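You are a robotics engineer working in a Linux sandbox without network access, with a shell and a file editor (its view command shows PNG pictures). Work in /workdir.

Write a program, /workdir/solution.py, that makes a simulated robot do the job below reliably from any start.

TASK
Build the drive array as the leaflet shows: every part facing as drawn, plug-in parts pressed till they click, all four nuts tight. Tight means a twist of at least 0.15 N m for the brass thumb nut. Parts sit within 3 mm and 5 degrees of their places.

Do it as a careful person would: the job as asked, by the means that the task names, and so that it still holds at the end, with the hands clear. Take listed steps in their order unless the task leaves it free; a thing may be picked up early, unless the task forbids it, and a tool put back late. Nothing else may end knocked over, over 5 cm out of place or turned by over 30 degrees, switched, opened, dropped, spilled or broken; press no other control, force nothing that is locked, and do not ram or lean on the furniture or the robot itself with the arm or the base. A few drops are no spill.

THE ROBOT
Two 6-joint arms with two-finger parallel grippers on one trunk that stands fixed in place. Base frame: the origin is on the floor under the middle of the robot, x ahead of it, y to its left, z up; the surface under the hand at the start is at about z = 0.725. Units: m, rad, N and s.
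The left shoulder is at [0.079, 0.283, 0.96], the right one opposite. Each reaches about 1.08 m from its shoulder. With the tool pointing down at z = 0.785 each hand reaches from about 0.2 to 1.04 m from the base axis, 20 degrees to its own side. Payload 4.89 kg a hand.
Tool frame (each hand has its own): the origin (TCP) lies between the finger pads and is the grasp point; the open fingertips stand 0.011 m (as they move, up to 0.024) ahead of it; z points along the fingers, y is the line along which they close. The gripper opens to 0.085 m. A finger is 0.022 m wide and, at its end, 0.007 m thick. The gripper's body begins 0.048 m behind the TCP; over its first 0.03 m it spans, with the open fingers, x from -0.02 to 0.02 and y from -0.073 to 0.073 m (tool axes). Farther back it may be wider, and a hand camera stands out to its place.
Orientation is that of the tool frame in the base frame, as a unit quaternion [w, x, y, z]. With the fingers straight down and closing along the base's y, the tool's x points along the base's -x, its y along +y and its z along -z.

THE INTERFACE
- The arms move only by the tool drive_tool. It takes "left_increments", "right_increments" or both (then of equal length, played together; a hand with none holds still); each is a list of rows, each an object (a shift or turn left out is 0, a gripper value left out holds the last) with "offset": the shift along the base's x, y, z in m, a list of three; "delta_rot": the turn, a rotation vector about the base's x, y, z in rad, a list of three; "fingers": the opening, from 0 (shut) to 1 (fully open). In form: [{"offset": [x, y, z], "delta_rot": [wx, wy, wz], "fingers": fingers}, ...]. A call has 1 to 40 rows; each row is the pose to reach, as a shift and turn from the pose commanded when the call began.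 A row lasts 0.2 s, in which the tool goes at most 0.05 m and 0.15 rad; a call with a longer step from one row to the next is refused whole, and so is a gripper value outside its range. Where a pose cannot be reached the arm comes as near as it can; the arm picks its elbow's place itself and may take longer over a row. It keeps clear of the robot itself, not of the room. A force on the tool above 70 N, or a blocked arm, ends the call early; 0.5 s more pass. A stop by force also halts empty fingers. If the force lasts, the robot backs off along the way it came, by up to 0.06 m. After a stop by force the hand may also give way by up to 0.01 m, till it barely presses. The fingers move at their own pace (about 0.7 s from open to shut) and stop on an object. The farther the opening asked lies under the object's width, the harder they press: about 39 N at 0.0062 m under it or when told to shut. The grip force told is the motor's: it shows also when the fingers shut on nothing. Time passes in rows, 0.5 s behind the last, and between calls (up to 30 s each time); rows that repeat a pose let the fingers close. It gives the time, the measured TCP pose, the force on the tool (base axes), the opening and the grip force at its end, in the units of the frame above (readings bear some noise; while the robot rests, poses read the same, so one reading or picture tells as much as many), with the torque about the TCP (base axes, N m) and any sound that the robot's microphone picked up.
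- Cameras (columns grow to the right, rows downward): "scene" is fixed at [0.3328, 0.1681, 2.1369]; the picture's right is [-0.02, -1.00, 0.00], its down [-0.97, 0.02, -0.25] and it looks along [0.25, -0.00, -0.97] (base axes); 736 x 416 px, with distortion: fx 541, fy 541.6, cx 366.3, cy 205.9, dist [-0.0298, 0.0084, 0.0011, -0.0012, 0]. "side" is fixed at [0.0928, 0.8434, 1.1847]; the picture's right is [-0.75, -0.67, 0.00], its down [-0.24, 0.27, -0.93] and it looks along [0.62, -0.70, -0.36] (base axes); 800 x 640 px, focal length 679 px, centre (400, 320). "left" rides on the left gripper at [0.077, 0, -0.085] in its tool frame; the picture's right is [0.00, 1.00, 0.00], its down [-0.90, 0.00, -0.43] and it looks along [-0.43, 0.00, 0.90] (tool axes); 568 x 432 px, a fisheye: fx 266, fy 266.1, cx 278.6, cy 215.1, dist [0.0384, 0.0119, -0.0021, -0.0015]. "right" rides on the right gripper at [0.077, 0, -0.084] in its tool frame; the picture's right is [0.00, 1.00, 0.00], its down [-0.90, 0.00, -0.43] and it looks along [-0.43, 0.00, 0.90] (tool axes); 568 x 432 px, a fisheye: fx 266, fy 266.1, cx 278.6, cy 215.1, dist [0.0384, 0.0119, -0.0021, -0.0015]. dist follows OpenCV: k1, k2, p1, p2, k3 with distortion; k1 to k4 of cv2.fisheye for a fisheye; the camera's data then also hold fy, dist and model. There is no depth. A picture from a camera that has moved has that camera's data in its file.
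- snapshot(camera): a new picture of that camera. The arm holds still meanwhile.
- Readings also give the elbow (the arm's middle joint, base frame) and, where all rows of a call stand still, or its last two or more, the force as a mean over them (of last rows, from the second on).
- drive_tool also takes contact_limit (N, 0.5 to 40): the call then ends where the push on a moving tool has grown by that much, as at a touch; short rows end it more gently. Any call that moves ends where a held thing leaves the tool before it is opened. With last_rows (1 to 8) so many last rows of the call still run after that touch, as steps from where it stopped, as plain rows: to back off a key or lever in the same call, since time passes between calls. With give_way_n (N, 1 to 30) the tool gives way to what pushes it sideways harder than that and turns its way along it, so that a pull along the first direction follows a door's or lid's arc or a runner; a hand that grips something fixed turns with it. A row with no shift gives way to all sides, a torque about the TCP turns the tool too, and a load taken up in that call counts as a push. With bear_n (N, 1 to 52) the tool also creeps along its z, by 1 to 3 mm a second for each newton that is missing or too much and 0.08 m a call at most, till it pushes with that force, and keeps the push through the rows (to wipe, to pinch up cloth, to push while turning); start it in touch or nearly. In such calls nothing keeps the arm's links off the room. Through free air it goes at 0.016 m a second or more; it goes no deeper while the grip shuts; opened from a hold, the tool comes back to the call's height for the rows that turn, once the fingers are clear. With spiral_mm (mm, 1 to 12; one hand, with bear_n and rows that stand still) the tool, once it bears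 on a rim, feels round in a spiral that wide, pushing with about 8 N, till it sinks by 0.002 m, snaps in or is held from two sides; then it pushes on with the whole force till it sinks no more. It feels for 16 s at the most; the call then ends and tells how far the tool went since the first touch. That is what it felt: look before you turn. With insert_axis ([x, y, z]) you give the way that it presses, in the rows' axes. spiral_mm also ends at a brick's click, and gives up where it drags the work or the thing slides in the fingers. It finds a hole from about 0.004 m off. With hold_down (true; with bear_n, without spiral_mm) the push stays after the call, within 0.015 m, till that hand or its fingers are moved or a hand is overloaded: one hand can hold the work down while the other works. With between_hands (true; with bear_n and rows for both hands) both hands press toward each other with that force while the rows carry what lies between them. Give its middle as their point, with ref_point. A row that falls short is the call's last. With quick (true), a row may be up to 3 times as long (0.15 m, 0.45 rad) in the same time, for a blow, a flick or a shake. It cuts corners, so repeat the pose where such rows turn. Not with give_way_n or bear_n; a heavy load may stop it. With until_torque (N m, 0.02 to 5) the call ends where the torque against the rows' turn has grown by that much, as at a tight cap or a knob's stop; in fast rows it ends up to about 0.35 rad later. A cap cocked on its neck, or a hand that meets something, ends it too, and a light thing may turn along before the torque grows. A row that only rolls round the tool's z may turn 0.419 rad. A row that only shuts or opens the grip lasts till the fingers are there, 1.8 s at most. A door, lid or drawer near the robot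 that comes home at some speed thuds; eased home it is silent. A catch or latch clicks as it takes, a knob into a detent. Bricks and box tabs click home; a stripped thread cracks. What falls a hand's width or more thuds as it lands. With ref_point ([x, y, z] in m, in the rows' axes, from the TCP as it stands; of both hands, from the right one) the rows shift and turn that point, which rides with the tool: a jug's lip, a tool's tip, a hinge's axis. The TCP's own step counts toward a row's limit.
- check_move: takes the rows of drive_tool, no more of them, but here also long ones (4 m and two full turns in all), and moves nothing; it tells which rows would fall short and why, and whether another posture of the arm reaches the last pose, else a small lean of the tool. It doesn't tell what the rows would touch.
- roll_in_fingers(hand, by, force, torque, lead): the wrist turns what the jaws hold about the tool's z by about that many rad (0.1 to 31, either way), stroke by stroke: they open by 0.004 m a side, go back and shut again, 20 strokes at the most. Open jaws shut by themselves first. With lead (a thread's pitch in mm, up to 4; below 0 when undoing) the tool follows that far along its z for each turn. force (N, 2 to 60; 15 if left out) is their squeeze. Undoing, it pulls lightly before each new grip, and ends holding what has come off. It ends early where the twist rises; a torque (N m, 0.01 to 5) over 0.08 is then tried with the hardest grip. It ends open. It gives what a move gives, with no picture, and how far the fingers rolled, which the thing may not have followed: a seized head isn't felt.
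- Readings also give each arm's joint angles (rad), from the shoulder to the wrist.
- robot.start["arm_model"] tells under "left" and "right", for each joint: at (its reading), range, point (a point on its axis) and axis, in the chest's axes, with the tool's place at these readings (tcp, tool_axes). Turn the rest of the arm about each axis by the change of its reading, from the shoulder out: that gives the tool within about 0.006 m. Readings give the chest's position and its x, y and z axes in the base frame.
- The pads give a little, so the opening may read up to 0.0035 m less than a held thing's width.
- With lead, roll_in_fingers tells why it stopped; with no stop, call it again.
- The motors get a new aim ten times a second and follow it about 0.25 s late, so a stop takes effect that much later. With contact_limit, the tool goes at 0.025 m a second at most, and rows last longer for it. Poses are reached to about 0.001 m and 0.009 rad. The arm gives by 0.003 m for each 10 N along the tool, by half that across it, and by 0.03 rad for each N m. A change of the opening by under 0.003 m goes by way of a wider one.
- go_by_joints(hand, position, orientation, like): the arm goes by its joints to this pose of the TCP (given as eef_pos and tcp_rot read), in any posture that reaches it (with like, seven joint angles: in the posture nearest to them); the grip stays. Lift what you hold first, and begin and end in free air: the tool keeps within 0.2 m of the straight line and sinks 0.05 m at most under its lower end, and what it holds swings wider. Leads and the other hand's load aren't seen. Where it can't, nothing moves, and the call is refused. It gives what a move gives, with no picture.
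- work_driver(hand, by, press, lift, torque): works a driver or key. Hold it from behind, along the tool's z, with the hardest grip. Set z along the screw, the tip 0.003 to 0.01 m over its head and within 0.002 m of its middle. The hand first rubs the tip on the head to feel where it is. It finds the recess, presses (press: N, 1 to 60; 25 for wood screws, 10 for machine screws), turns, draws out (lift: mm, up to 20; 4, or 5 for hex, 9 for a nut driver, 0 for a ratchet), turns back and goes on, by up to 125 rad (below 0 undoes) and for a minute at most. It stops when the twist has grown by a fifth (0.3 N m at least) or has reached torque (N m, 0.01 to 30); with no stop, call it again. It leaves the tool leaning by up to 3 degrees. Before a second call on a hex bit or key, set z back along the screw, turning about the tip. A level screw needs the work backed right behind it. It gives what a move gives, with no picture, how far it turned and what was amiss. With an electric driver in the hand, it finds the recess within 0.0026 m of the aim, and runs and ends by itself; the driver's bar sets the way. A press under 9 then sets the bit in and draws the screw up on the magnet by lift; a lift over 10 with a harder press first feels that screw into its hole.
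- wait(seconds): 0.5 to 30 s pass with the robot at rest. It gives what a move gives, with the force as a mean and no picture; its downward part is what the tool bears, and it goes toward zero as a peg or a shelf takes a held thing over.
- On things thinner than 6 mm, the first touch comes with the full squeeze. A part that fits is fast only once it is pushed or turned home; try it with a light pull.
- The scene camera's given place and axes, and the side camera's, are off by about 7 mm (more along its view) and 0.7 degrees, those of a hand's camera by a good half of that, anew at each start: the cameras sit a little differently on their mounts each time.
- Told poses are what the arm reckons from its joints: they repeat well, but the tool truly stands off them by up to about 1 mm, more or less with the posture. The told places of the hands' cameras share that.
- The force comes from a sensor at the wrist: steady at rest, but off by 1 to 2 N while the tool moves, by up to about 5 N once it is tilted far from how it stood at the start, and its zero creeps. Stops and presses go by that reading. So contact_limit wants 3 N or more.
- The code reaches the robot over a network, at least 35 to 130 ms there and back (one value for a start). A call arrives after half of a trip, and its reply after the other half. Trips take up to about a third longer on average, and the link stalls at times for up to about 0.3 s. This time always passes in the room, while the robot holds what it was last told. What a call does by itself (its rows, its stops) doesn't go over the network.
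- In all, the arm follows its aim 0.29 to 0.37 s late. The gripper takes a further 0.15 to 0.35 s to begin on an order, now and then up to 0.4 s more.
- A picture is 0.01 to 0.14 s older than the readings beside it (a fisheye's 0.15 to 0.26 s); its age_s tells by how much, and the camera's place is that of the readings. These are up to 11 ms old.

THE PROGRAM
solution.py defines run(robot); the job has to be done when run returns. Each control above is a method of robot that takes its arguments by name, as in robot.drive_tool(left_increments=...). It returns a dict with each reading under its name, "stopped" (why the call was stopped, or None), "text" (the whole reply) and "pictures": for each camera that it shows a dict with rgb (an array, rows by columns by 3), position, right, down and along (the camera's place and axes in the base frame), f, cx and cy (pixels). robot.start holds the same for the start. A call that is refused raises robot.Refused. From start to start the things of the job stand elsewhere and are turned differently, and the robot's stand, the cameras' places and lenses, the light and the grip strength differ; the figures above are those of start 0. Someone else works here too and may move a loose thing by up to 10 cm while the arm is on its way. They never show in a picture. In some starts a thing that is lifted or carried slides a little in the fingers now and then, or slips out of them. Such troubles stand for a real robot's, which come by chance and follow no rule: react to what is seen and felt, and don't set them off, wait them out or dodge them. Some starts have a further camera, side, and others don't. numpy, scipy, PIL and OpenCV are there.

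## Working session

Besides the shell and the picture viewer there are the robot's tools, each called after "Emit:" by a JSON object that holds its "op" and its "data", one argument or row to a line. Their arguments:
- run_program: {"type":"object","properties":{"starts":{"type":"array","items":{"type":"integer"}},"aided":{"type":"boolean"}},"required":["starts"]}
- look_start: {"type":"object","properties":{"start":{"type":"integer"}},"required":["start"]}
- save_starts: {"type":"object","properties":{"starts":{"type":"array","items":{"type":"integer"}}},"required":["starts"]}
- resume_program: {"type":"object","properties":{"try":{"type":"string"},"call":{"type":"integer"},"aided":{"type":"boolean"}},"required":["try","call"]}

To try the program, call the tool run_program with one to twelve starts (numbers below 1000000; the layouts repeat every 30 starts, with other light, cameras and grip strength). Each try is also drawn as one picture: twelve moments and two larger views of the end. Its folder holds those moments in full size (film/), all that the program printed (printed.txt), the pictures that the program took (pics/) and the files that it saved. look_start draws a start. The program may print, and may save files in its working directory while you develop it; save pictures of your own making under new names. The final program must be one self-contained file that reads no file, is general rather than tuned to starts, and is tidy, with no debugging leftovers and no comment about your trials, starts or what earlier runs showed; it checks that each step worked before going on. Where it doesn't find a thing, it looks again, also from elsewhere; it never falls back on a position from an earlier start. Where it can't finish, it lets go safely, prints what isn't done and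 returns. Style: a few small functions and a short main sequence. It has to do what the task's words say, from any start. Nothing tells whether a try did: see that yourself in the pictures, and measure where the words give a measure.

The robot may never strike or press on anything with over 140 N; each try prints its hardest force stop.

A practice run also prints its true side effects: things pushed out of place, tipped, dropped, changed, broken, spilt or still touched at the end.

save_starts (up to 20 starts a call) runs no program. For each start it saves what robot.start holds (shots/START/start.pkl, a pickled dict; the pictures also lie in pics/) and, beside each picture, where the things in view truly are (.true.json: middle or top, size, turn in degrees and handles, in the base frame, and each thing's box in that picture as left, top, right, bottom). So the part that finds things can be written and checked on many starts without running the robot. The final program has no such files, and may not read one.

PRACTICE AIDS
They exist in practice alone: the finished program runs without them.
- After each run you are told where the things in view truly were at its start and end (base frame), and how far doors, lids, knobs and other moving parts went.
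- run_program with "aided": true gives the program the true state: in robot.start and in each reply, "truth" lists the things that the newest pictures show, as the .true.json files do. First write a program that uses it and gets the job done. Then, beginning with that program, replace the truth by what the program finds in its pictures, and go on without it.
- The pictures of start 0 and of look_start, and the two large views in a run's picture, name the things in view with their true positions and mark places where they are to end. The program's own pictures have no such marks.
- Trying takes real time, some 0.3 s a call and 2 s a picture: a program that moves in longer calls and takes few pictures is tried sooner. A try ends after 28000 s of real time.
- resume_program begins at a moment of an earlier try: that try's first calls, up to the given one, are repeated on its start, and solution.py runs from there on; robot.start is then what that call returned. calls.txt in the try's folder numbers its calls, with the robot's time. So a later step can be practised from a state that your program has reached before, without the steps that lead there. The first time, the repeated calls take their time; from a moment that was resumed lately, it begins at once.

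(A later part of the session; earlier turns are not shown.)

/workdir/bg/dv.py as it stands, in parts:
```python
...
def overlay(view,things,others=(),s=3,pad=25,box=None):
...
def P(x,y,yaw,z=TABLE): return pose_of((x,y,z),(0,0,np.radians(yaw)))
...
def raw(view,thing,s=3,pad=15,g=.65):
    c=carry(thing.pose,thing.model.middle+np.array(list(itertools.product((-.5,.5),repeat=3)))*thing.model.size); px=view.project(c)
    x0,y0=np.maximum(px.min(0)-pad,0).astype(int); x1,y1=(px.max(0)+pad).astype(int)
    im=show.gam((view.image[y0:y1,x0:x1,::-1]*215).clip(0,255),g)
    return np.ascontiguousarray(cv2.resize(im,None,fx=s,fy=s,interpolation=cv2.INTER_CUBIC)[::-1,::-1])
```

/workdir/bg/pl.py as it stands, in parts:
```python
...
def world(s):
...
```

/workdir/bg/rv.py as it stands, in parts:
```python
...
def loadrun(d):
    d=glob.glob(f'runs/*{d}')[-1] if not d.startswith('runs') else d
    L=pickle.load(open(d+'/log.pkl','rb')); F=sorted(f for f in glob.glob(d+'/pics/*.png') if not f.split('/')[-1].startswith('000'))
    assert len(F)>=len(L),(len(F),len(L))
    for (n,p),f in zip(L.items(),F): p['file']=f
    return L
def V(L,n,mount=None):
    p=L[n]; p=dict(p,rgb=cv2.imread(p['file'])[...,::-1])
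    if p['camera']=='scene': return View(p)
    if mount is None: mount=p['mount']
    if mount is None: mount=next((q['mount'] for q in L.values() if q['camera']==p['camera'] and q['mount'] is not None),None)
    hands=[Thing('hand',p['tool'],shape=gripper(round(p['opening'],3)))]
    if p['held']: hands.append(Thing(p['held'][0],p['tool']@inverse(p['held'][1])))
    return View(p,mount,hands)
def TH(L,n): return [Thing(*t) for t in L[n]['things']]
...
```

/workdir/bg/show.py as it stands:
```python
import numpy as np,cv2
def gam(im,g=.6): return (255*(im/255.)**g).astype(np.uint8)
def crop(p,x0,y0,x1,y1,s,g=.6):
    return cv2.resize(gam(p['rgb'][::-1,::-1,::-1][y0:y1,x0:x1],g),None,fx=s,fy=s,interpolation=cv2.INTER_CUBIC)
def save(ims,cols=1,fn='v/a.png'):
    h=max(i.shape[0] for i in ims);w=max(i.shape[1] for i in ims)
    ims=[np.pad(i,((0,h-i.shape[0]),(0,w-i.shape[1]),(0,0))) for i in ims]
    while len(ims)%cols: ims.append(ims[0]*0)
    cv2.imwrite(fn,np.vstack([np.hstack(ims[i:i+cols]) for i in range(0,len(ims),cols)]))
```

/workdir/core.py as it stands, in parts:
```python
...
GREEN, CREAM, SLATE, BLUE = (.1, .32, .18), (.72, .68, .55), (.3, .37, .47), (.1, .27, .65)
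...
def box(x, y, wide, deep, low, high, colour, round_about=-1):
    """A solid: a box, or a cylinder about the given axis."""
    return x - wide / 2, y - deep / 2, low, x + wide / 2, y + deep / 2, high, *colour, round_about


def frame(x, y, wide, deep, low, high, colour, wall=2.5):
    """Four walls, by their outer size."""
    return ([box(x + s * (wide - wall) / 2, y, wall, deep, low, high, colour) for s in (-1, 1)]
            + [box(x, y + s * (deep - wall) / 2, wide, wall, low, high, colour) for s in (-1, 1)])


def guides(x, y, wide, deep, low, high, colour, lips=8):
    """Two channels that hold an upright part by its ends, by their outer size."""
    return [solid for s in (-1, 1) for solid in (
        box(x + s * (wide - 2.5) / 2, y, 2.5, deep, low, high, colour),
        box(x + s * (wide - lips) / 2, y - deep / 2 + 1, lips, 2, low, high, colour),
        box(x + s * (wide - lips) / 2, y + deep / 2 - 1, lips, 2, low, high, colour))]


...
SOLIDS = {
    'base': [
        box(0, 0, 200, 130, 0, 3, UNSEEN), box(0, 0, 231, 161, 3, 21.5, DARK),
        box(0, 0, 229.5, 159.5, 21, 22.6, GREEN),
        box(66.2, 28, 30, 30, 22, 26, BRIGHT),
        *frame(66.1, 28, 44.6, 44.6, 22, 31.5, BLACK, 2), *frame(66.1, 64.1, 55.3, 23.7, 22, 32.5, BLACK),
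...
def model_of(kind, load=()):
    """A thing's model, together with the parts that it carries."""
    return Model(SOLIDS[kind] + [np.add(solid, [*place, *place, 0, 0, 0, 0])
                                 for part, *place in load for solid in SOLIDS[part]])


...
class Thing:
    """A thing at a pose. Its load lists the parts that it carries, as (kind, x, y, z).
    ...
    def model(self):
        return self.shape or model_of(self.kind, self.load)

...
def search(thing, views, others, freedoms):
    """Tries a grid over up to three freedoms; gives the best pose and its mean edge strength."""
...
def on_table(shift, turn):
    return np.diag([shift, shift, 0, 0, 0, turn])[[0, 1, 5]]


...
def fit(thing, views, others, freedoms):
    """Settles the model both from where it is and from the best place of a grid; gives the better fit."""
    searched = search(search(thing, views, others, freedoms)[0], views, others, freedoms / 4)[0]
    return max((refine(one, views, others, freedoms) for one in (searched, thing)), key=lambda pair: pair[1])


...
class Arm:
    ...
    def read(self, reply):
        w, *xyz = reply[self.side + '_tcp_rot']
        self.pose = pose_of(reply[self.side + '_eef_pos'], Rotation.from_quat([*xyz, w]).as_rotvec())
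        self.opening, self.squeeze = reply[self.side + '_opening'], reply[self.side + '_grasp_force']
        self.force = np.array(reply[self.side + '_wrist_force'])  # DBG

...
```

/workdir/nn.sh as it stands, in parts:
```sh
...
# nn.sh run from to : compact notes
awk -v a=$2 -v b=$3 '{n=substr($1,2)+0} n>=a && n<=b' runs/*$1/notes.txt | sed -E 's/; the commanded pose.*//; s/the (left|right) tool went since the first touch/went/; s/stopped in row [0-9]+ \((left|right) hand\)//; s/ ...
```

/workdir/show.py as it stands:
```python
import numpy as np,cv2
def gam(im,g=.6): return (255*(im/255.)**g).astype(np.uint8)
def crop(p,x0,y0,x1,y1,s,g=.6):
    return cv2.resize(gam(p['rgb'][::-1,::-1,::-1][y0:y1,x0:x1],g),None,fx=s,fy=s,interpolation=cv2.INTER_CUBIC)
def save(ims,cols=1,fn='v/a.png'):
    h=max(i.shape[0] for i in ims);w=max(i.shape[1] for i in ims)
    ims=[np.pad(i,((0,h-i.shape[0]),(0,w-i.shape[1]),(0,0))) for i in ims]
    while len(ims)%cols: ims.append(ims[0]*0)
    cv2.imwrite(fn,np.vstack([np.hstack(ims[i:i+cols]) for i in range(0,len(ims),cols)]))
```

```bash
cd /workdir; cat > ih.py <<'EOF'
import re,glob,numpy as np,collections
def num(s): return np.array(re.sub(r'(?<!e)-',' -',s).split(),float)
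D=collections.defaultdict(list)
for f in sorted(glob.glob('runs/01[245]_*/notes.txt')):
    cur=None
    for l in open(f):
        if m:=re.search(r"===== \('([\w ]+)'.*tilt (\S+) width (\S+)",l): cur=dict(kind=m[1],w=round(float(m[3])*1000),run=f[5:8]+':'+f[14:17],h=[],t=[]); D[cur['kind'],cur['w']].append(cur)
        elif cur and (m:=re.search(r'#(\d+) +in hand \[([^]]*)\]\[([^]]*)\] (\S+)(?: true \[([^]]*)\] \S+ tilt (\S+))?',l)): cur['h'].append((num(m[2]),num(m[3]),float(m[4]),m[5] and num(m[5]),m[6],int(m[1])))
        elif cur and (m:=re.search(r'^#\d+ +(touch|spiral|poke) rel \[([^]]*)\]',l)): cur['t'].append(f"{m[1][0]}{num(m[2])[2]:.0f}{'*'*('snap' in l)}")
for k,c in D.items():
    c=[x for x in c if len(x['h'])>=2]
    if not c: continue
    A=np.array([[*x['h'][1][0],*x['h'][1][1][1:],x['h'][1][2]] for x in c]); med=np.median(A,0); mad=1.48*np.median(abs(A-med),0)
    print(k,len(c),'med',med.round(1),'mad',mad.round(1),collections.Counter(' '.join(x['t']) for x in c).most_common(4))
    for x,a in zip(c,A):
        tr=x['h'][1][3]
        if k[0] not in('nut','drive') and (abs(a-med)[:5]>[2,2,2.5,2,2]).any() or tr is not None and (3<np.linalg.norm(tr)<20 or np.linalg.norm(tr)<20 and float(x['h'][1][4])>1): print('     ',x['run'],x['h'][1][5],a,'true',tr,x['h'][1][4],*x['t'])
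EOF
python ih.py | cut -c1-200
```

```text
('battery', 18) 28 med [-0.8  0.  -0.7 -0.2  0.   0.8] mad [1.4 0.  2.  1.3 0.  0.1] [('t0*', 7), ('t6 s0*', 5), ('t6 s-0*', 4), ('t-0*', 4)]
      012:134 127 [-3.2   0.   -4.    2.6   0.    0.65] true [-0.3  0.5  0.2] 0 t6 s-0*
      012:151 92 [-1.6   0.   -3.3   0.1   0.    0.73] true [-0.2 -0.7 -2.1] 0 t8 s2*
      012:152 72 [-3.4   0.   -3.6   1.3   0.    0.81] true [-0.2 -0.2 -0.2] 0 t7 s0*
      014:159 107 [ 2.5   0.    3.   -2.9  -0.    0.73] true [-0.3 -0.5  0. ] 0 t0*
      014:167 72 [ 2.    0.    1.1  -1.6  -0.    0.64] true [ 0.8  0.1 -0.5] 0 t6 s0*
      014:172 71 [ 4.6   0.    3.4  -2.8  -0.    0.71] true [ 0.8 -0.2 -0.3] 0 t6 s0*
      015:184 45 [ 1.7  -0.   -0.7  -2.1   0.    0.73] true None None t8 s2 p4 p4
      015:186 105 [ 4.1   0.    3.7  -3.   -0.    0.65] true None None t-0*
      015:192 93 [ 2.1   0.    1.4  -1.5  -0.    0.66] true None None t6 s0*
      015:203 59 [-2.6  -0.   -4.3   1.6   0.    0.74] true None None t8 s0*
      015:209 73 [-2.9  -0.   -4.4   1.6   0.    0.71] true None None t8 s-0*
('memory module', 4) 49 med [ 0.2  0.  -1.   0.1  0.   0.7] mad [2.7 0.  3.  0.9 0.  0.1] [('t10 s4 p-0*', 8), ('t9 s4 p-0*', 6), ('t10 s4 p-1*', 5), ('t10 s4 p0*', 4)]
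      012:134 187 [ 0.2   0.   -1.5   0.1  -0.    0.72] true [-0.5  0.2 -1.6] 2 t12 s6 p-2*
      012:151 110 [ 2.7   0.   -1.6   0.1  -0.    0.48] true [-0.7 -0.5  0.2] 1 t9 s4 p0*
      012:151 130 [ 5.2   0.   -3.4  -5.3   0.    0.52] true [ 0.2 -0.8 -0.2] 1 t10 s4 p0*
      012:152 89 [-3.9   0.   -5.3   2.1   0.    0.83] true [0.5 0.1 0.3] 1 t9 s5 p-0*
      014:157 112 [-5.   -0.   -4.5   4.6  -0.    0.69] true [ 1.1 -0.5 -0.7] 0 t10 s4 p0*
      014:160 102 [ 0.5   0.   -3.9   3.1   0.    0.65] true [-0.2  1.2  0.1] 1 t10 s4 p-1*
      014:160 123 [ 3.8 -0.  -1.8 -2.2  0.   0.8] true [ 2.   1.3 -0.3] 1 t10 s4 p-1*
      014:161 78 [ 4.3   0.   -3.2  -4.4  -0.    0.55] true [-0.2  0.2  0.6] 1 t10 s3 p-0*
      014:161 99 [ 2.5   0.   -0.6  -0.   -0.    0.73] true [0.6 0.4 0.5] 1 t10 s4 p-0*
      014:163 100 [ 2.    0.   -1.3  -4.5   0.    0.77] true [ 0.8 -0.2 -0.2] 0 t8 s4 p-0*
      014:163 122 [-3.5   0.   -2.1   0.1   0.    0.85] true [ 0.8 -0.5  0.5] 0 t9 s2 p-1*
      014:165 79 [ 1.5   0.    3.6  -3.8  -0.    0.87] true [-0.5  0.5  0.3] 1 t10 s4 p-0*
      014:165 100 [-2.2  0.   2.5 -0.   0.   0.8] true [-0.4 -0.3 -0.2] 1 t9 s4 p-0*
      014:172 90 [-2.   -0.   -0.5  -0.2  -0.    0.62] true [-1.8 -0.3 -0.4] 1 t9 s3 p-0*
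      014:174 102 [ 5.    0.   -3.8  -4.4   0.    0.62] true [0.7 0.5 0.3] 1 t10 s4 p-1*
      015:180 90 [ 2.   -0.   -1.5  -2.9   0.    0.74] true None None t11 s4 p-1*
      015:183 102 [ 7.1   0.   -6.4  -2.8  -0.    0.31] true None None t9 s4 p0*
      015:183 124 [-1.8  -0.   -0.7   4.5   0.    0.87] true None None t10 s5 p-0*
      015:184 130 [-3.5   0.   -2.1   4.8   0.    0.78] true None None t10 s4 p-0*
      015:185 161 [-2.7  -0.   -3.5   4.8   0.    0.77] true None None t12 s6 p-0*
      015:185 182 [-4.3  -0.   -7.2   4.9   0.    0.53] true None None t9 s4 p-0*
      015:186 123 [-3.1  -0.   -4.4   0.6   0.    0.31] true None None t10 s4 p0*
      015:192 112 [ 5.4  -0.   -4.4  -2.    0.    0.62] true None None t10 s4 p-0*
      015:201 90 [ 6.6   0.   -5.5  -4.1   0.    0.68] true None None t10 s5 p-0*
      015:203 78 [-0.9  -0.    2.7   3.2  -0.    0.78] true None None t11 s4 p-0*
      015:203 99 [-2.1   0.   -1.7  -0.2  -0.    0.73] true None None t10 s4 p-0*
      015:205 111 [-1.2   0.    3.5   4.1   0.    0.75] true None None t9 s3 p-0*
      015:206 175 [ 4.5   0.   -5.3  -3.9   0.    0.58] true None None t9 s3 p-0*
      015:209 91 [-3.5   0.   -1.5   3.5   0.    0.65] true None None t9 s4 p-1*
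      015:209 112 [-7.6   0.   -6.2   2.    0.    0.41] true None None t10 s4 p-1*
('heat sink', 40) 26 med [0.  0.2 1.  0.  0.3 0.6] mad [0.  1.  0.6 0.  1.1 0.1] [('t-0*', 16), ('t0*', 3), ('t-1*', 2), ('t3 s-0*', 2)]
      012:134 207 [ 0.   -1.1   1.2   0.   -2.6   0.76] true [-1.  -0.5  0.7] 0 t-1*
      012:152 129 [ 0.    0.1   1.3   0.   -2.8   0.67] true [ 0.3 -1.  -0.4] 1 t3 s-0*
      014:158 124 [ 0.  -0.3  1.3  0.  -2.9  0.6] true [ 0.6 -0.6 -0.2] 0 t-0*
      014:160 144 [ 0.   -1.2   1.7   0.   -2.5   0.51] true [0.1 1.6 0. ] 0 t-0*
      014:161 120 [-0.   -0.2  -1.4   0.    3.8   0.47] true [0.1 0.2 0.1] 0 t-0*
      014:170 144 [ 0.   -0.8  -4.7   0.    1.    0.65] true [ 0.3  1.  -2.4] 3 t2*
      015:185 217 [-0.   -2.    2.6   0.   -2.4   0.75] true None None t-0*
      015:201 132 [0.   0.1  2.   0.   3.3  0.61] true None None t-0*
      015:205 132 [-0.   -0.9   1.4   0.   -2.5   0.76] true None None t-0*
      015:206 218 [ 0.    2.3  -7.    0.   -3.4   0.47] true None None t-1*
      015:207 238 [-0.   -1.1   1.4   0.   -2.2   0.74] true None None t-0*
('boot stick', 8) 26 med [0. 0. 0. 0. 0. 0.] mad [0.  0.  0.  0.  0.  0.1] [('t6 s1*', 5), ('t6 s-0*', 3), ('t5 s0*', 3), ('t6 s0*', 3)]
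      012:134 223 [-1.3   0.    2.7  -4.3  -0.    0.45] true [ 0.2 -0.1 -0.6] 1 t7 s0*
      012:152 146 [-0.   -0.    1.   -4.3  -0.    0.07] true [0.5 0.4 0.2] 0 t6 s1*
      014:157 150 [-1.    0.    0.5   2.6  -0.    0.71] true [ 0.6  0.1 -0.2] 0 t6 s1*
      014:168 150 [ 2.4  -0.   -2.1   2.7  -0.    0.39] true [0.9 0.3 0.1] 1 t5 s1*
      014:170 161 [ 1.1  0.  -2.4  2.1  0.   1. ] true [ 0.8  0.3 -0.2] 1 t6 s1*
      014:174 175 [ 1.1   0.    0.7  -3.   -0.    0.74] true [ 0.9 -0.2  0.4] 1 t6 s0*
('controller card', 2) 26 med [-0.4  0.  -0.1  0.1  0.   0.8] mad [2.2 0.  1.  0.6 0.  0.2] [('t14 s6 p-1*', 5), ('t13 s6 p-1*', 3), ('t12 s4 p-1*', 2), ('t13 s6 p-2*', 1)]
      012:134 240 [ 3.3  -0.    2.4  -4.   -0.    0.99] true [ 0.6  0.4 -0.4] 0 t13 s6 p-2*
      012:151 184 [-4.1  -0.   -2.6   0.5   0.    0.85] true [-0.2  0.3  0.1] 0 t14 s6 p-1*
      014:158 158 [-1.7   0.    1.7   0.3  -0.    0.56] true [ 1.5 -0.3 -9.2] 0 t20 s10 p0
      014:159 198 [-3.7  -0.   -0.1   0.4   0.    0.41] true [-0.  -0.3  0.1] 0 t14 s6 p-1*
      014:160 179 [-3.7  -0.    0.   -2.6  -0.    0.84] true [ 0.  -0.1  0.3] 1 t15 s6 p-1* t0
      014:163 177 [-3.5   0.    5.1   3.9   0.    0.87] true [0.4 0.1 0.3] 0 t12 s2 p-1*
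      015:183 183 [ 6.5   0.   -3.5  -3.4   0.    0.76] true None None t14 s6 p-1*
      015:184 187 [-0.5   0.    5.9   4.3   0.    0.81] true None None t16 s2 p-11
      015:186 204 [-5.7   0.    3.9  -2.4  -0.    0.27] true None None t14 s6 p-1*
      015:192 191 [-6.5   0.    3.6  -2.4  -0.    0.68] true None None t12 s5 p-1*
      015:201 166 [ 3.6  -0.    5.8  -4.1  -0.    0.99] true None None t12 s4 p-1*
      015:203 155 [ 6.6   0.    1.9  -4.4  -0.    0.36] true None None t14 s6 p-0*
      015:209 168 [-5.4  -0.   -0.1   0.6   0.    0.54] true None None t14 s5 p-2*
('fan', 15) 54 med [-1.1  0.  -1.2  0.4  0.   0.7] mad [3.  0.  1.3 1.4 0.  0.2] [('t0', 10), ('t-0', 9), ('t23 s-0', 3), ('t24 s0', 3)]
      012:151 209 [-4.5  -0.   -4.5   0.   -0.    0.53] true [ 0.7  0.  -0.4] 0 t24 s-0
      012:152 207 [ 3.4   0.   -3.4   0.4   0.    0.47] true [-1.   0.3 -0.2] 0 t-0 t0
      012:152 257 [-3.2   0.    1.7   3.9   0.    0.46] true [-0.7 -0.2  0. ] 0 t-0
      014:157 234 [ 1.9   0.   -1.9  -1.1  -0.    0.83] true [ 1.4  0.1 -0.2] 1 t0
      014:159 245 [-12.    -0.    -4.4    3.     0.     0.57] true [ 0.4 -0.6  0.4] 0 t0
      014:160 261 [-3.3   0.   -2.7  -0.5  -0.    0.62] true [0.6 0.4 0.2] 0 t-0
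      014:161 179 [-7.4   0.   -3.2   3.9  -0.    0.36] true [-0.  -0.   0.5] 1 t24 s0 t0
      014:161 219 [ 1.1  -0.   -4.9   1.2   0.    0.78] true [ 0.3  0.5 -4.5] 0 t5 s3 p-0
      014:163 203 [-1.4  -0.    1.6  -2.6  -0.    0.43] true [-0.4 -0.2 -0. ] 1 t-0
      014:163 227 [-2.6   0.   -0.4  -2.   -0.    0.92] true [-1.2  0.3  0.1] 0 t24 s0
      014:168 192 [ 1.6  0.  -0.9 -1.3  0.   0.8] true [-0.   0.3 -0.3] 0 t5 s0
      014:168 215 [ 2.9   0.   -1.4  -4.5  -0.    0.76] true [-0.4  0.6 -0.3] 0 t6 s0
      014:170 205 [-3.1  -0.   -0.4   3.9   0.    0.84] true [-0.5  0.1  0.7] 0 t-0 t1
      014:170 246 [ 2.1  -0.   -2.6   0.2  -0.    0.82] true [ 0.4 -0.6 -0.3] 0 t0
      014:174 241 [-3.2   0.   -1.7   3.6   0.    0.31] true [0.3 0.6 0.2] 0 t45 s27 t45 s27 t45 s27 t0
      014:174 474 [-5.3   0.   -2.1   4.    0.    0.32] true [0.6 0.3 0.5] 0 t45 s27 t45 s27 t46 s27
      015:180 192 [-4.4   0.    2.5   1.3   0.    0.44] true None None t6 s-0 t-1
      015:180 235 [ 3.4   0.   -0.3  -0.3  -0.    0.52] true None None t-0
      015:184 213 [ 1.3   0.    0.2  -2.5  -0.    0.63] true None None t24 s-0
      015:185 333 [-2.7   0.   -6.5   0.6   0.    0.65] true None None t30 s5 p-1
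      015:186 254 [-5.7   0.   -7.7  -3.7  -0.    0.48] true None None t-0
      015:192 218 [ 2.1  -0.   -1.9  -0.2  -0.    0.75] true None None t-0
      015:192 240 [-3.4   0.   -1.3   0.4   0.    0.82] true None None t1
      015:201 242 [ 0.    0.   -1.2   2.9   0.    0.68] true None None t4 s4 p-0
      015:203 180 [ 2.4  -0.   -3.5   0.6  -0.    0.47] true None None t0 t0
      015:203 220 [ 2.8 -0.  -2.2  1.4 -0.   0.8] true None None t23 s0
      015:205 291 [-1.1   0.   -0.2   2.8   0.    0.86] true None None t0
      015:206 278 [ 2.3  -0.   -0.6   0.2   0.    0.87] true None None t25 s0
      015:206 301 [ 2.   0.  -2.1  2.1  0.   0.7] true None None t0
      015:207 318 [ 1.3  0.  -1.4  0.5  0.   0.9] true None None t0
      015:209 203 [-3.1  -0.    2.2   0.8   0.    0.46] true None None t24 s-0 t0
      015:209 243 [-7.9  -0.   -7.5  -2.6  -0.    0.44] true None None t-0
('dust filter', 6) 27 med [-0.5  0.   1.6  0.3  0.   0.7] mad [1.3 0.  3.8 1.  0.  0.3] [('t0', 8), ('t-0', 4), ('t24 s0', 2), ('t23 s0', 2)]
      012:134 327 [-1.    0.   -1.7   0.3   0.    0.89] true [0.3 0.3 0. ] 0 t24 s0
      012:151 249 [-9.3   0.   -8.    7.8   0.    0.73] true [ 0.6 -0.2 -5.2] 0 t28 s5 p-0
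      012:152 274 [-4.5  -0.   -7.9   0.6   0.    0.46] true [-0.1 -0.   0.2] 0 t22 s-1
      014:157 251 [-1.7 -0.   5.4  0.3  0.   1. ] true [-3.1 -0.5  0.6] 0 t25 s11 p15
      014:158 224 [-0.6  -0.    6.5  -0.4   0.    0.45] true [ 0.5  0.4 -0.4] 0 t-0
      014:159 261 [-3.5  -0.   -7.6  -0.6  -0.    0.43] true [-0.2 -0.3 -0.1] 0 t23 s-1
      014:160 277 [ 2.9  -0.   -1.    1.    0.    0.71] true [ 0.3  0.4 -0.2] 0 t23 s0
      014:161 263 [ 2.3  0.   0.5  0.3 -0.   0.9] true [ 0.8 -0.  -2.8] 0 t25 s2
      014:168 233 [ 3.   -0.    1.9   3.5   0.    0.26] true [-0.4 -0.1  0.3] 1 t0
      014:170 262 [ 5.    0.   -6.8  -6.4   0.    0.71] true [  7.8  -0.2 -16.2] 17 t31 s28 t28 s26 t26 s25 t25 s19
      015:180 252 [3.4  0.   2.5  3.3  0.   0.34] true None None t0
      015:183 248 [-2.4   0.    4.7   1.5   0.    0.94] true None None t26 s12 p14 t0
      015:185 355 [-1.4  -0.    7.8  -2.4  -0.    0.62] true None None t3 s2
      015:192 256 [-0.9  -0.   -6.7   5.6   0.    0.48] true None None t0
      015:201 263 [ 4.3  -0.    4.    0.1   0.    0.55] true None None t24 s-0
      015:205 308 [ 7.5   0.    7.5  -5.   -0.    0.27] true None None t0
      015:206 318 [-0.4  -0.   -1.   -0.1  -0.    0.79] true None None t0
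      015:207 335 [-0.5   0.   -1.    0.8   0.    0.82] true None None t0
      015:209 259 [-1.3   0.   -5.1   0.3   0.    0.53] true None None t0
('drive', 10) 97 med [ 0.   0.8 -2.3  0.  -0.6  0.6] mad [0.  2.5 4.6 0.  1.  0.2] [('t0*', 58), ('t-0*', 9), ('t7*', 3), ('t35 s0*', 2)]
      012:151 269 [ 0.   -3.9  -4.    0.   -0.7   0.53] true [-0.3 -1.9 -5.2] 0 t5*
      014:158 291 [ 0.   -1.    1.1   0.    1.5   0.46] true [ 0.8 -1.  -7.1] 0 t7*
      014:161 298 [ 0.    1.2  -1.8   0.    0.3   0.77] true [ 0.6 -0.  -6.8] 0 t7*
      014:161 314 [-0.   -1.2  -4.8   0.   -0.2   0.58] true [ 0.6 -0.1 -6.2] 0 t6*
      014:168 269 [ 0.    2.6  -3.2   0.   -0.5   0.57] true [-0.3 -0.6 -7.1] 0 t7*
      014:168 291 [-0.   8.  -6.8  0.   3.7  0.7] true [0.7 1.6 6.6] 4 t29 s18 p4
      014:168 326 [ 0.   -3.1  -2.9   0.   -5.3   0.43] true [ 0.  -3.8  1.8] 7 t120 s116 t116 s113 t113 s110 t10 s2
      014:168 361 [ 0.    0.7  -1.2   0.   -0.8   0.17] true [ -0.4 -19.5   3.7] 6 t119 s116 t115 s112 t113 s110 t5
      014:168 395 [  0.   -13.8   -9.2    0.    -8.7    0.58] true [ 0.3 -2.5  6.5] 28 t106 s104 t106 s103 t105 s102 t1
      014:168 458 [ 0.   -4.3   5.7   0.   -6.4   0.23] true [-0.1  3.5 11.1] 29 t99 s96 t98 s94 t96 s93 t-3
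      014:170 346 [ 0.  10.5  1.3  0.  -2.6  0.4] true [-0.1 -1.1 -4.3] 0 t38 s4*
('nut', 22) 83 med [ 0.8  0.  -1.7  0.6  0.   0.9] mad [0.7 1.  0.6 0.9 0.6 0.1] [('t6', 40), ('t9 s6', 12), ('t6 t0', 7), ('t9 s5', 4)]
('fan', 60) 2 med [ 0.   0.2  0.2  0.  -1.1  0.9] mad [0.  0.4 0.5 0.  0.3 0. ] [('t25 s-0 t0', 1), ('t24 s0 t0', 1)]
('memory module', 68) 3 med [ 0.  -0.5  0.5  0.   0.6  0.9] mad [0.  1.2 1.9 0.  0.9 0. ] [('t9 s1*', 1), ('t9 s1 p-1*', 1), ('t9 s3 p-1*', 1)]
```

```bash
cd /workdir; export OMP_NUM_THREADS=1 OPENBLAS_NUM_THREADS=1; cat dv.py | head -40; cat > s1.py <<'EOF'
from rv import *
import show
L=loadrun('015_start184'); ims=[]
for n in (180,185,187,196):
    v=V(L,n); ims.append(cv2.resize(cv2.imread(L[n]['file'])[100:400,150:410],None,fx=1.7,fy=1.7))
show.save(ims,4)
EOF
python s1.py
```

```text
from core import *
import pickle, show
def overlay(view,things,others=(),s=3,pad=25,box=None):
    im=cv2.resize(show.gam((view.image[...,::-1]*215).clip(0,255),.65),None,fx=s,fy=s,interpolation=cv2.INTER_CUBIC); P=[]
    for t in things:
        e=Edges(view,t,[o for o in [*things,*others] if o is not t])
        if not len(e.local): continue
        px=view.project(carry(t.pose,e.local)); off,st=e.nearest(t.pose,3); P.append(px)
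        for p,o,q in zip(px,off,st): cv2.circle(im,tuple(np.rint((p+.5)*s-.5).astype(int)),1 if s>2 else 0,(0,255,255) if abs(o)<1.2 and q>.35 else (0,0,255),-1)
    if box is None:
        P=np.vstack(P) if P else np.array([[0,0],[568,432]]); box=(*np.maximum(P.min(0)-pad,0),*(P.max(0)+pad))
    x0,y0,x1,y1=[int(v*s) for v in box]; im=im[y0:y1,x0:x1]
    return np.ascontiguousarray(im[::-1,::-1] if view.fisheye else im)
def handview(p,opening=0.085,mount=np.eye(4)):
    v=View(p,mount); c=np.eye(4); c[:3,:3]=np.array([[0,1,0],[-.9026,0,-.4305],[-.4305,0,.9026]]).T; c[:3,3]=[.0765,0,-.084]
    v.hands=[Thing('hand',v.pose@inverse(c),shape=gripper(opening))]; return v
def P(x,y,yaw,z=TABLE): return pose_of((x,y,z),(0,0,np.radians(yaw)))
def txt(t): 
    r=Rotation.from_matrix(t.pose[:3,:3]).as_euler('ZYX',degrees=True)
    return f"{t.kind} {np.round(t.pose[:3,3]*1000,1)} {np.round(r,2)}"
def runview(p):
    v=View(p,p['mount'],[Thing('hand',p['tool'],shape=gripper(round(p['opening'],3)))]); return v
def runthings(p): return [Thing(*t) for t in p['things']]
def raw(view,thing,s=3,pad=15,g=.65):
    c=carry(thing.pose,thing.model.middle+np.array(list(itertools.product((-.5,.5),repeat=3)))*thing.model.size); px=view.project(c)
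    x0,y0=np.maximum(px.min(0)-pad,0).astype(int); x1,y1=(px.max(0)+pad).astype(int)
    im=show.gam((view.image[y0:y1,x0:x1,::-1]*215).clip(0,255),g)
    return np.ascontiguousarray(cv2.resize(im,None,fx=s,fy=s,interpolation=cv2.INTER_CUBIC)[::-1,::-1])
```

View /workdir/v/a.png

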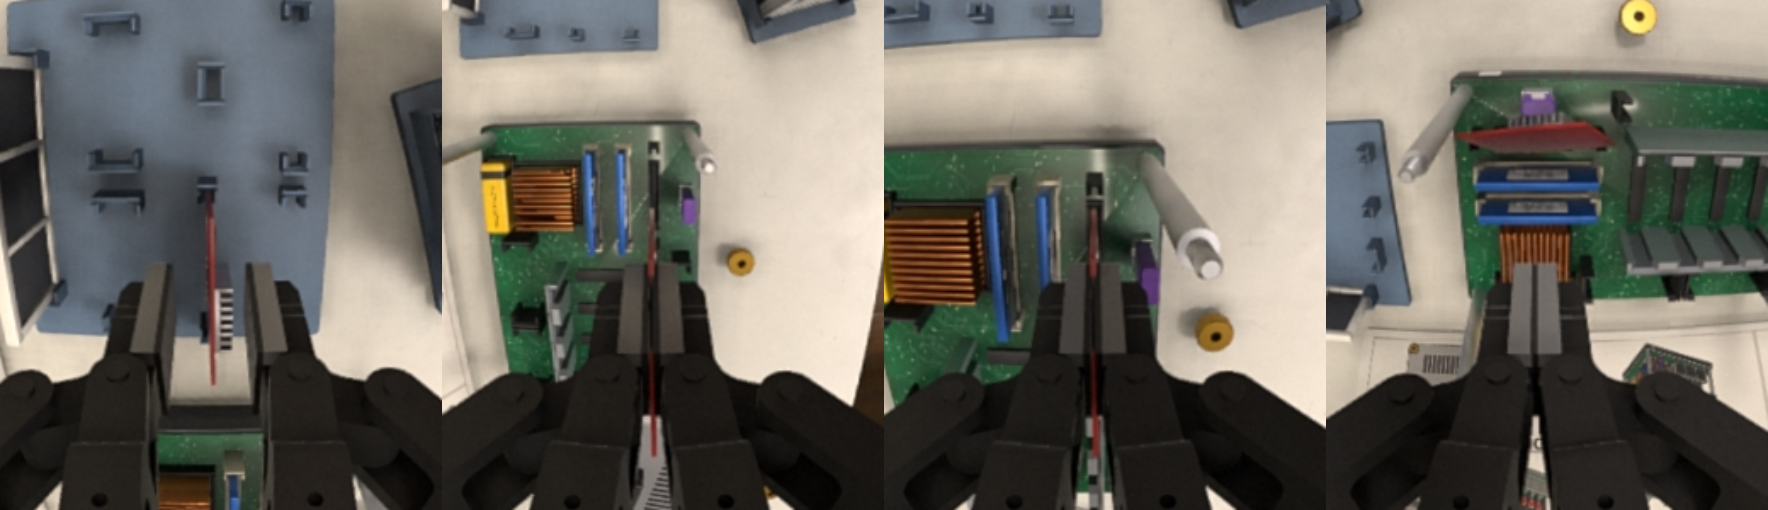

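```bash
cd /workdir; export OMP_NUM_THREADS=1 OPENBLAS_NUM_THREADS=1; for r in 015_start183 014_start157; do grep -E "(locate|found) tray" runs/$r/notes.txt | sed -E 's/ +/ /g; s/locate tray//; s/725\. \]\[/|/; s/ by.*//' | tr '\n' ';' | cut -c1-900; echo; done; cat > s1.py <<'EOF'
from rv import *
import show
L=loadrun('015_start183'); ims=[]
for n in (239,241):
    v=V(L,n); T=TH(L,242 if 242 in L else 246); tray=next(t for t in TH(L,241) if t.kind=='tray')
    ims.append(overlay(v,[tray],s=2,box=(130,30,430,330)))
L=loadrun('015_start201')
for n in [n for n in L if 441<n<451][:2]:
    v=V(L,n); ims.append(cv2.resize(raw(v,Thing('nut',P(.9115,.0198,0)),s=1,pad=50),(600,600)))
show.save(ims,4)
EOF
python s1.py
```

```text
#47 found tray [ 840.8 -101.4 |-90.4 0. 0. ] ;#92  [ 840.2 -101.9 |-90.4 0. 0. ] 72,82 0.65;#94  [ 840. -101.2 |-90.4 0. 0. ] 67,82 0.57;#114  [ 841.3 -100.2 |-90.5 0. 0. ] 69,90 0.65;#116  [841. -99.7 |-90.3 0. 0. ] 67,89 0.58;#152  [ 841.5 -101.2 |-90.5 0. 0. ] 64,88 0.59;#154  [841.5 -99.5 |-89.9 0. 0. ] 62,88 0.55;#174  [ 841.6 -101.4 |-90.2 0. 0. ] 77,83 0.69;#176  [ 841.4 -101.1 |-90.1 0. 0. ] 70,82 0.63;#239  [ 840.4 -103. |-89.9 0. 0. ] 80,83 0.73;#241  [ 840.5 -102.9 |-89.9 0. 0. ] 81,82 0.74;

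#48 found tray [ 841. -100. 725.][-90.1 0. 0. ] 70,81 ;#81  [840.6 -99.7 |-90. 0. 0.] 73,82 0.67;#83  [840.7 -99.6 |-90.1 0. 0. ] 64,81 0.47;#102  [840.6 -99.6 |-90. 0. 0.] 71,79 0.64;#104  [840.8 -99.3 |-90. 0. 0.] 66,79 0.55;#140  [841.3 -99.6 |-90.2 0. 0. ] 66,86 0.61;#142  [840.7 -99.6 |-90. 0. 0.] 63,84 0.49;#158  [841.1 -99.4 |-90.1 0. 0. ] 66,84 0.61;#160  [841. -99.2 |-90.1 0. 0. ] 68,82 0.63;#242  [ 839.6 -103.3 |-90.1 0. 0. ] 82,86 0.76;#244  [ 839.4 -103. |-90. 0. 0.] 82,86 0.76;
```

View /workdir/v/a.png

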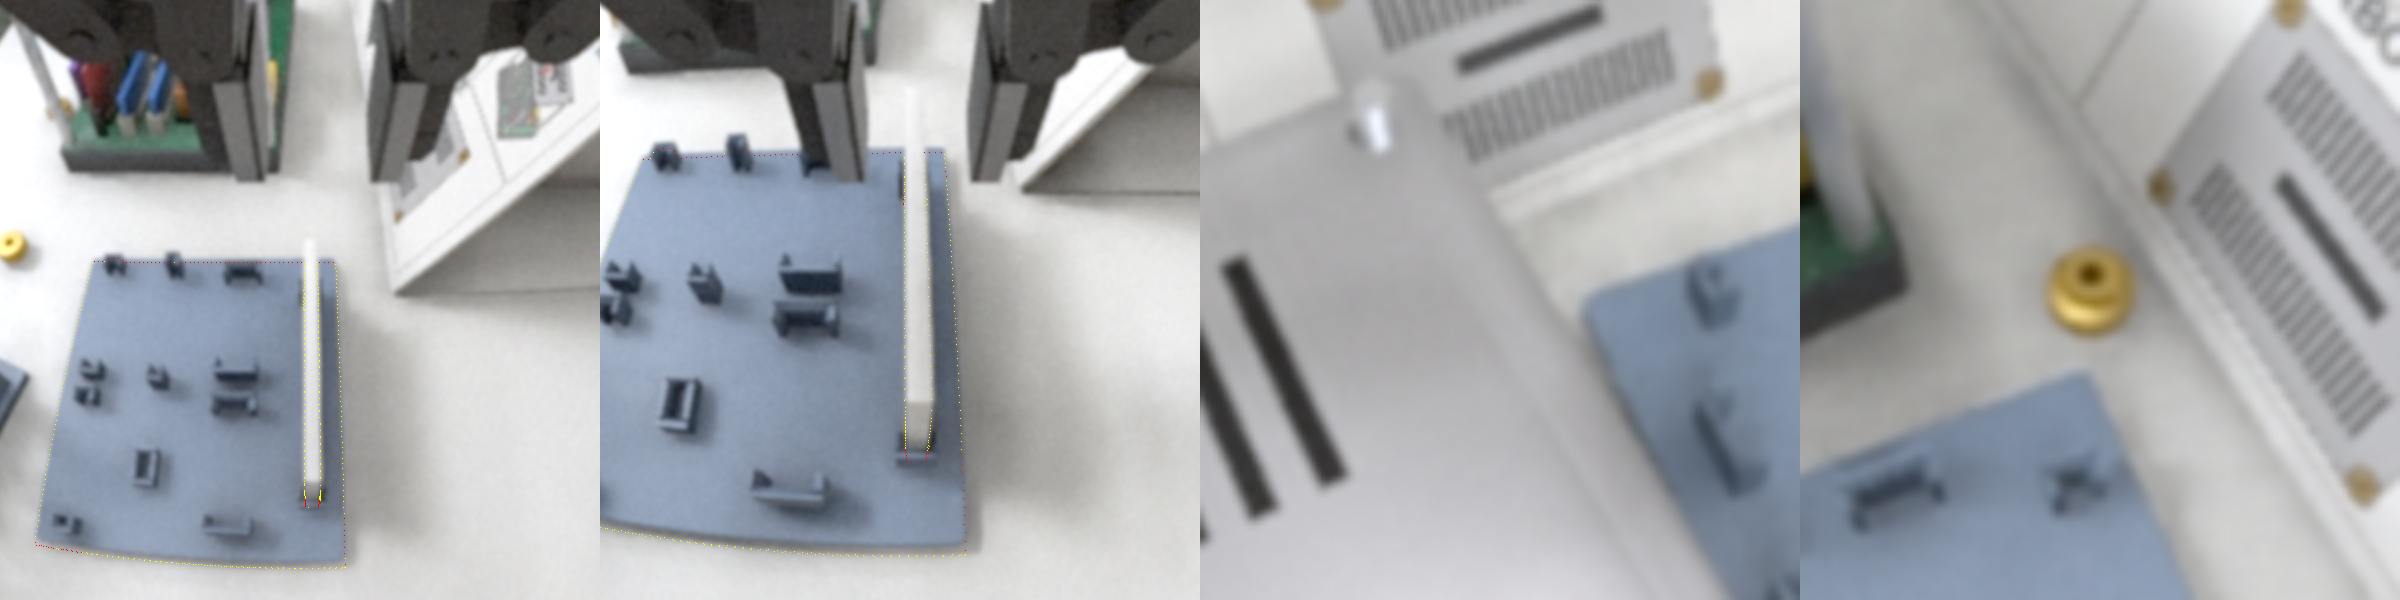

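```bash
cd /workdir; export OMP_NUM_THREADS=1 OPENBLAS_NUM_THREADS=1; cat > sp.py <<'EOF'
import re,glob,numpy as np,collections
def num(s): return np.array(re.sub(r'(?<!e)-',' -',s).split(),float)
D=collections.defaultdict(list); P=collections.defaultdict(list)
for f in sorted(glob.glob('runs/01[1245]_*/notes.txt')):
    kind=None; L=open(f).read().split('\n')
    for i,l in enumerate(L):
        if m:=re.search(r"===== \('([\w ]+)'",l): kind=m[1]
        elif re.search(r'#\d+ (relay|clear|pass)',l): kind=None
        elif kind and (m:=re.search(r'^#(\d+) +spiral rel \[([^]]*)\]\[([^]]*)\]',l)):
            t=next(num(re.search(r'rel \[([^]]*)\]',x)[1])[2] for x in L[i::-1] if 'touch rel' in x)
            nxt=next((x for x in L[i+1:] if re.search('poke|seated|Trouble|over rel|rolled',x)),''); k=re.search('poke|seated|Trouble|over rel|rolled|$',nxt)[0]
            if k=='poke': h=num(re.search(r'rel \[([^]]*)\]',nxt)[1])[2]; k=f"p{h:.0f}{'*'*('snap' in nxt)}"
            D[kind].append((np.linalg.norm(num(m[3])[1:]),f"{f[5:8]}:{f[14:17]} t{t:.0f} s{num(m[2])[2]:.0f}{'*'*('snap' in l)} {k}"))
        elif kind and 'poke rel' in l: P[kind].append(round(num(re.search(r'rel \[([^]]*)\]',l)[1])[2]))
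for k,v in D.items():
    v.sort(reverse=True); print(k,len(v),'med %.1f'%v[len(v)//2][0],'|',' | '.join(f'{a:.1f} {b}' for a,b in v[:7] if a>1.3), '| pokes',dict(collections.Counter(P[k])))
EOF
python sp.py
cat > tr2.py <<'EOF'
from rv import *
import pl,re,time
def cases():
    out=[]
    for d in sorted(glob.glob('runs/01[45]_*')):
        N=open(d+'/notes.txt').read()
        if 'slide tray' in N or 'tray was not' in N: continue
        s=int(d.split('start')[1])%30
        if s==4: continue
        L=loadrun(d); true=next(t for t in pl.world(s).things if t.kind=='tray').pose
        ns=[int(x) for x in re.findall(r'^#(\d+) locate tray',N,re.M)]
        out+=[(d,L,a,b,true) for a,b in zip(ns,ns[1:]) if b-a==2 and a<300]
    return out
def ev(C):
    E=[]; t0=time.time()
    for d,L,a,b,true in C:
        T=TH(L,a); t=next(x for x in T if x.kind=='tray'); oth=[x for x in T if x is not t]; vs=[]
        for n,lee in((a,.012),(b,.004)):
            vs.append(V(L,n)); t.pose=fit(t,vs,oth,on_table(lee,min(lee/t.model.radius,.3)))[0].pose
        e=(t.pose-true)[:3,3]@true[:3,:2]*1000; E.append([*e,len(t.load)])
    E=np.array(E); print('rms',np.sqrt((E[:,:2]**2).mean(0)).round(2),'mean',E[:,:2].mean(0).round(2),'worst x',np.sort(abs(E[:,0]))[-6:].round(1),'y',np.sort(abs(E[:,1]))[-6:].round(1),f'{time.time()-t0:.0f}s',flush=True); return E
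if __name__=='__main__':
    C=cases(); C=[c for i,c in enumerate(C) if i%3==0 or len(next(t for t in c[1][c[2]]['things'] if t[0]=='tray')[2])==1]; print(len(C))
    if sys.argv[1]=='0': ev(C)
    else:
        SH=tuple(.55*x for x in SLATE)
        def two(lo,hi,c): return [*guides(0,60,119,12,lo,hi,c),*[s for x in(-41,41) for s in guides(x,22,67,21,lo,hi,c,6)],*[s for x in(-41,41) for s in guides(x,-56,75,10,lo,hi,c)],*guides(-38,-20,76,8,lo,hi,c),*frame(42,-20,18,11,lo,hi-2,c)]
        SOLIDS['tray']=[box(0,0,168,150,0,8,SLATE),*two(8,20,SH)]; model_of.cache_clear(); ev(C)
EOF
python tr2.py 0 > /tmp/t0.txt & python tr2.py 1; wait; cat /tmp/t0.txt
```

```text
battery 29 med 0.2 | 2.8 015:184 t8 s2 p4 | 2.0 011:134 t3 s1* seated | pokes {4: 2, 0: 1}
memory module 115 med 1.1 | 7.2 011:121 t9 s-2* seated | 4.9 011:121 t9 s2 seated | 4.7 011:125 t10 s1* seated | 4.3 011:121 t10 s-2* seated | 3.9 011:148 t10 s1* seated | 3.4 011:123 t9 s-1* seated | 3.4 011:124 t9 s-1* seated | pokes {-1: 12, -2: 1, 0: 38}
heat sink 9 med 0.2 |  | pokes {}
boot stick 39 med 0.6 | 1.5 015:185 t6 s2 p-0* | 1.4 015:183 t7 s4 p-1* | 1.3 015:186 t6 s3 p-0* | 1.3 011:120 t6 s1* seated | pokes {-1: 1, 0: 2}
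controller card 63 med 1.0 | 7.1 011:121 t12 s-19 seated | 5.9 011:139 t15 s2 seated | 5.9 011:121 t12 s-20 seated | 4.9 011:139 t15 s4 seated | 3.8 011:139 t15 s5 seated | 3.7 011:125 t14 s2 seated | 3.3 015:184 t16 s2 p-11 | pokes {-2: 4, -1: 18, 0: 3, -11: 1}
fan 59 med 1.3 | 6.8 014:174 t46 s27 Trouble | 6.7 014:174 t45 s27 over rel | 6.5 014:174 t45 s27 over rel | 6.4 014:174 t45 s27 over rel | 6.3 014:174 t45 s27 Trouble | 6.1 014:174 t52 s34 Trouble | 6.1 014:174 t45 s27 over rel | pokes {0: 3, -1: 1}
drive 54 med 0.3 | 1.8 014:163 t20 s0 over rel | 1.8 014:168 t29 s18 p4 | pokes {4: 1}
top plate 7 med 0.5 | 2.8 011:139 t12 s-0 seated | pokes {}
nut 35 med 0.5 | 1.7 015:185 t9 s6 rolled | pokes {}
dust filter 18 med 0.7 | 8.8 014:157 t25 s11 p15 | 8.6 015:183 t26 s12 p14 | 4.0 014:170 t25 s19 Trouble | 1.8 015:185 t3 s2 seated | 1.4 015:203 t23 s0 seated | pokes {0: 1, 15: 1, 14: 1}
49
rms [0.7  1.06] mean [ 0.02 -0.02] worst x [1.2 1.3 1.3 1.3 1.5 1.5] y [1.6 1.7 2.1 2.3 2.9 3.2] 55s
49
rms [0.93 1.08] mean [0.15 0.  ] worst x [1.3 1.3 1.6 1.8 2.9 3. ] y [1.6 1.7 2.3 2.3 2.9 3.2] 54s
```

```bash
cd /workdir; grep -A14 "===== ('controller" runs/011_start139/notes.txt | sed -E 's/; the commanded pose.*//; s/the (left|right) tool went since the first touch/went/; s/\| stopped.*//; s/ +/ /g' | grep -v '!!\|locate' | cut -c1-170 | head -24; for r in runs/01[245]_*; do grep -A12 "===== ('controller" $r/notes.txt | grep -E "=====|touch rel|spiral rel" | sed -E 's/.*\) (.).* tilt (\S+).*/\1\2/; s/.*touch rel (\[[^]]*\]).*/t\1/; s/.*spiral rel (\[[^]]*\]\[[^]]*\]).*/s\1/; s/ +/ /g' | tr '\n' ' '; echo ${r:14}; done | head -30
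```

```text
#188 ===== ('controller card', 64, -47.3, 26) right tilt 0.2 width 0.0016 0.0196 0.0126 0.37
#194 shut [ 873.9 -153.4 799.6][-84.6 -11.4 180. ] F [ 0.6 -0.2 -0.5] open 1.6 grip 30.5 
#197 in hand [ 4.5 0. -3.4][0. 4.2 0. ] 0.36 true [0.6 0.1 0.2] 0 tilt 0
#199 in hand [ 3.3 -0. 5.9][ 0. -2.5 -0. ] 0.44 true [ 0.4 -0.3 0.2] 0 tilt 0
#200 over rel [ 0. -0.5 35.1][-0.3 0.2 -0.4] F [ 0.2 -0.4 -0.8] open 1.6 grip 30.8 
#201 touch rel [ 0.9 -0.2 14.8][-0. 0. -0.1] F [-0.9 -1.6 -1.8] open 1.6 grip 30.8 CONTACT10
#202 spiral rel [ 0.8 -0.3 5.9][-0.1 2.1 0.2] F [-0.7 -1.8 0. ] open 1.6 grip 31.3 went: [-0.0007, -0.0025, -0.0081] 
#203 spiral rel [ 0.7 -0.2 4.7][0.4 3.7 0.9] F [-0.5 -1. 0.9] open 1.6 grip 31.1 went: [-0.0012, -0.0019, -0.0017] 
l0.2 t[-0.1 0.4 13.3] s[-0.3 0.7 6.2][-0.2 0.4 0.2] 134
r0.2 t[ 0.4 -0.2 13.7] s[ 0.3 -0.2 5.7][ 0.1 0.1 -0.6] 151
r0.2 t[ 0.2 0.4 14.1] s[0.2 0.2 6. ][ 0.1 0.9 -0.1] 152
l0.2 t[ 0.2 -0.1 11.6] s[0.6 0.7 2.1][-1.6 0.9 0.8] 157
l0.2 t[ 0.3 -0.1 20.2] s[ 1.1 2.8 10.2][ 0.7 0.4 -0.2] 158
r0.2 t[ 0.3 0.3 14.5] s[0.2 1. 6.3][ 0.1 0.6 -0.6] 159
r0.2 t[ 1.1 -0.2 15. ] s[1. 0.4 5.8][ 0. 0.7 -0.2] 160
l0.2 t[ 0.3 0.3 12.7] s[0.7 0.4 5.5][-0. 0.3 -0.2] 161
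r0.2 t[ 0.8 0.2 12.1] s[ 0.5 -0.2 1.7][ 0.3 0.4 -2.6] 163
l0.2 t[ 0.5 -0.7 11.2] s[0.9 0.1 3.5][-2.2 1. 0.1] 165
167
l0.2 t[ 0.7 0.4 13.1] s[0.8 1.1 5.6][-0.1 1.1 -0.1] 168
l0.2 t[ 0.5 -0.2 12.8] s[0.8 0.2 6.2][-0.1 0.2 -0.5] 170
r0.2 t[ 0.4 0. 14.3] s[0.4 0.2 6. ][ 0. 0.7 -0.4] 172
l0.2 t[ 0.2 -0.6 12.4] s[0.3 0.5 5.9][ 0. 0.9 -0.1] 174
l0.2 t[ 0.1 0.5 11.6] s[2. 1.4 3.6][-0.2 0.7 0.2] 180
l0.2 t[ 0.5 -0.4 13.9] s[ 0.5 -0.3 6. ][0.2 0.5 0. ] 183
r0.2 t[-0.6 1. 15.9] s[0.2 0.8 1.6][-0.6 3.3 0.5] 184
r0.2 t[-0.1 0.6 16.7] s[-2.6 0.4 8.5][-0.4 1.4 0.9] 185
r0.2 t[ 0.9 0.1 14.3] s[1. 0.8 5.9][ 0. 0.7 -0.5] 186
r0.2 t[ 0.6 0.4 12.2] s[0.7 1.1 5.3][ 0.2 2.2 -0.1] 192
l0.2 t[ 0.4 0.4 11.8] s[ 0.4 -0.7 4.4][-0.4 0.4 0.9] 201
l0.2 t[ 0.1 -0.1 13.7] s[-0.1 0. 6.1][ 0.1 0.7 -0.3] 203
r0.2 r0.2 t[ 0.3 0.3 25.2] s[ 0.7 1.9 17.7][-0.3 -0.2 0.5] 205
r0.2 t[ 0.6 0.1 11.4] s[2.4 0. 4.3][0.7 0.8 0.6] 206
l0.2 t[ 0.2 0.1 11.3] s[1.7 1. 3.4][-1.4 0.3 -0.9] 207
r0.2 t[ 0.1 -0.1 13.8] s[0.1 0. 5.4][-0. 0.4 0.1] 209
```

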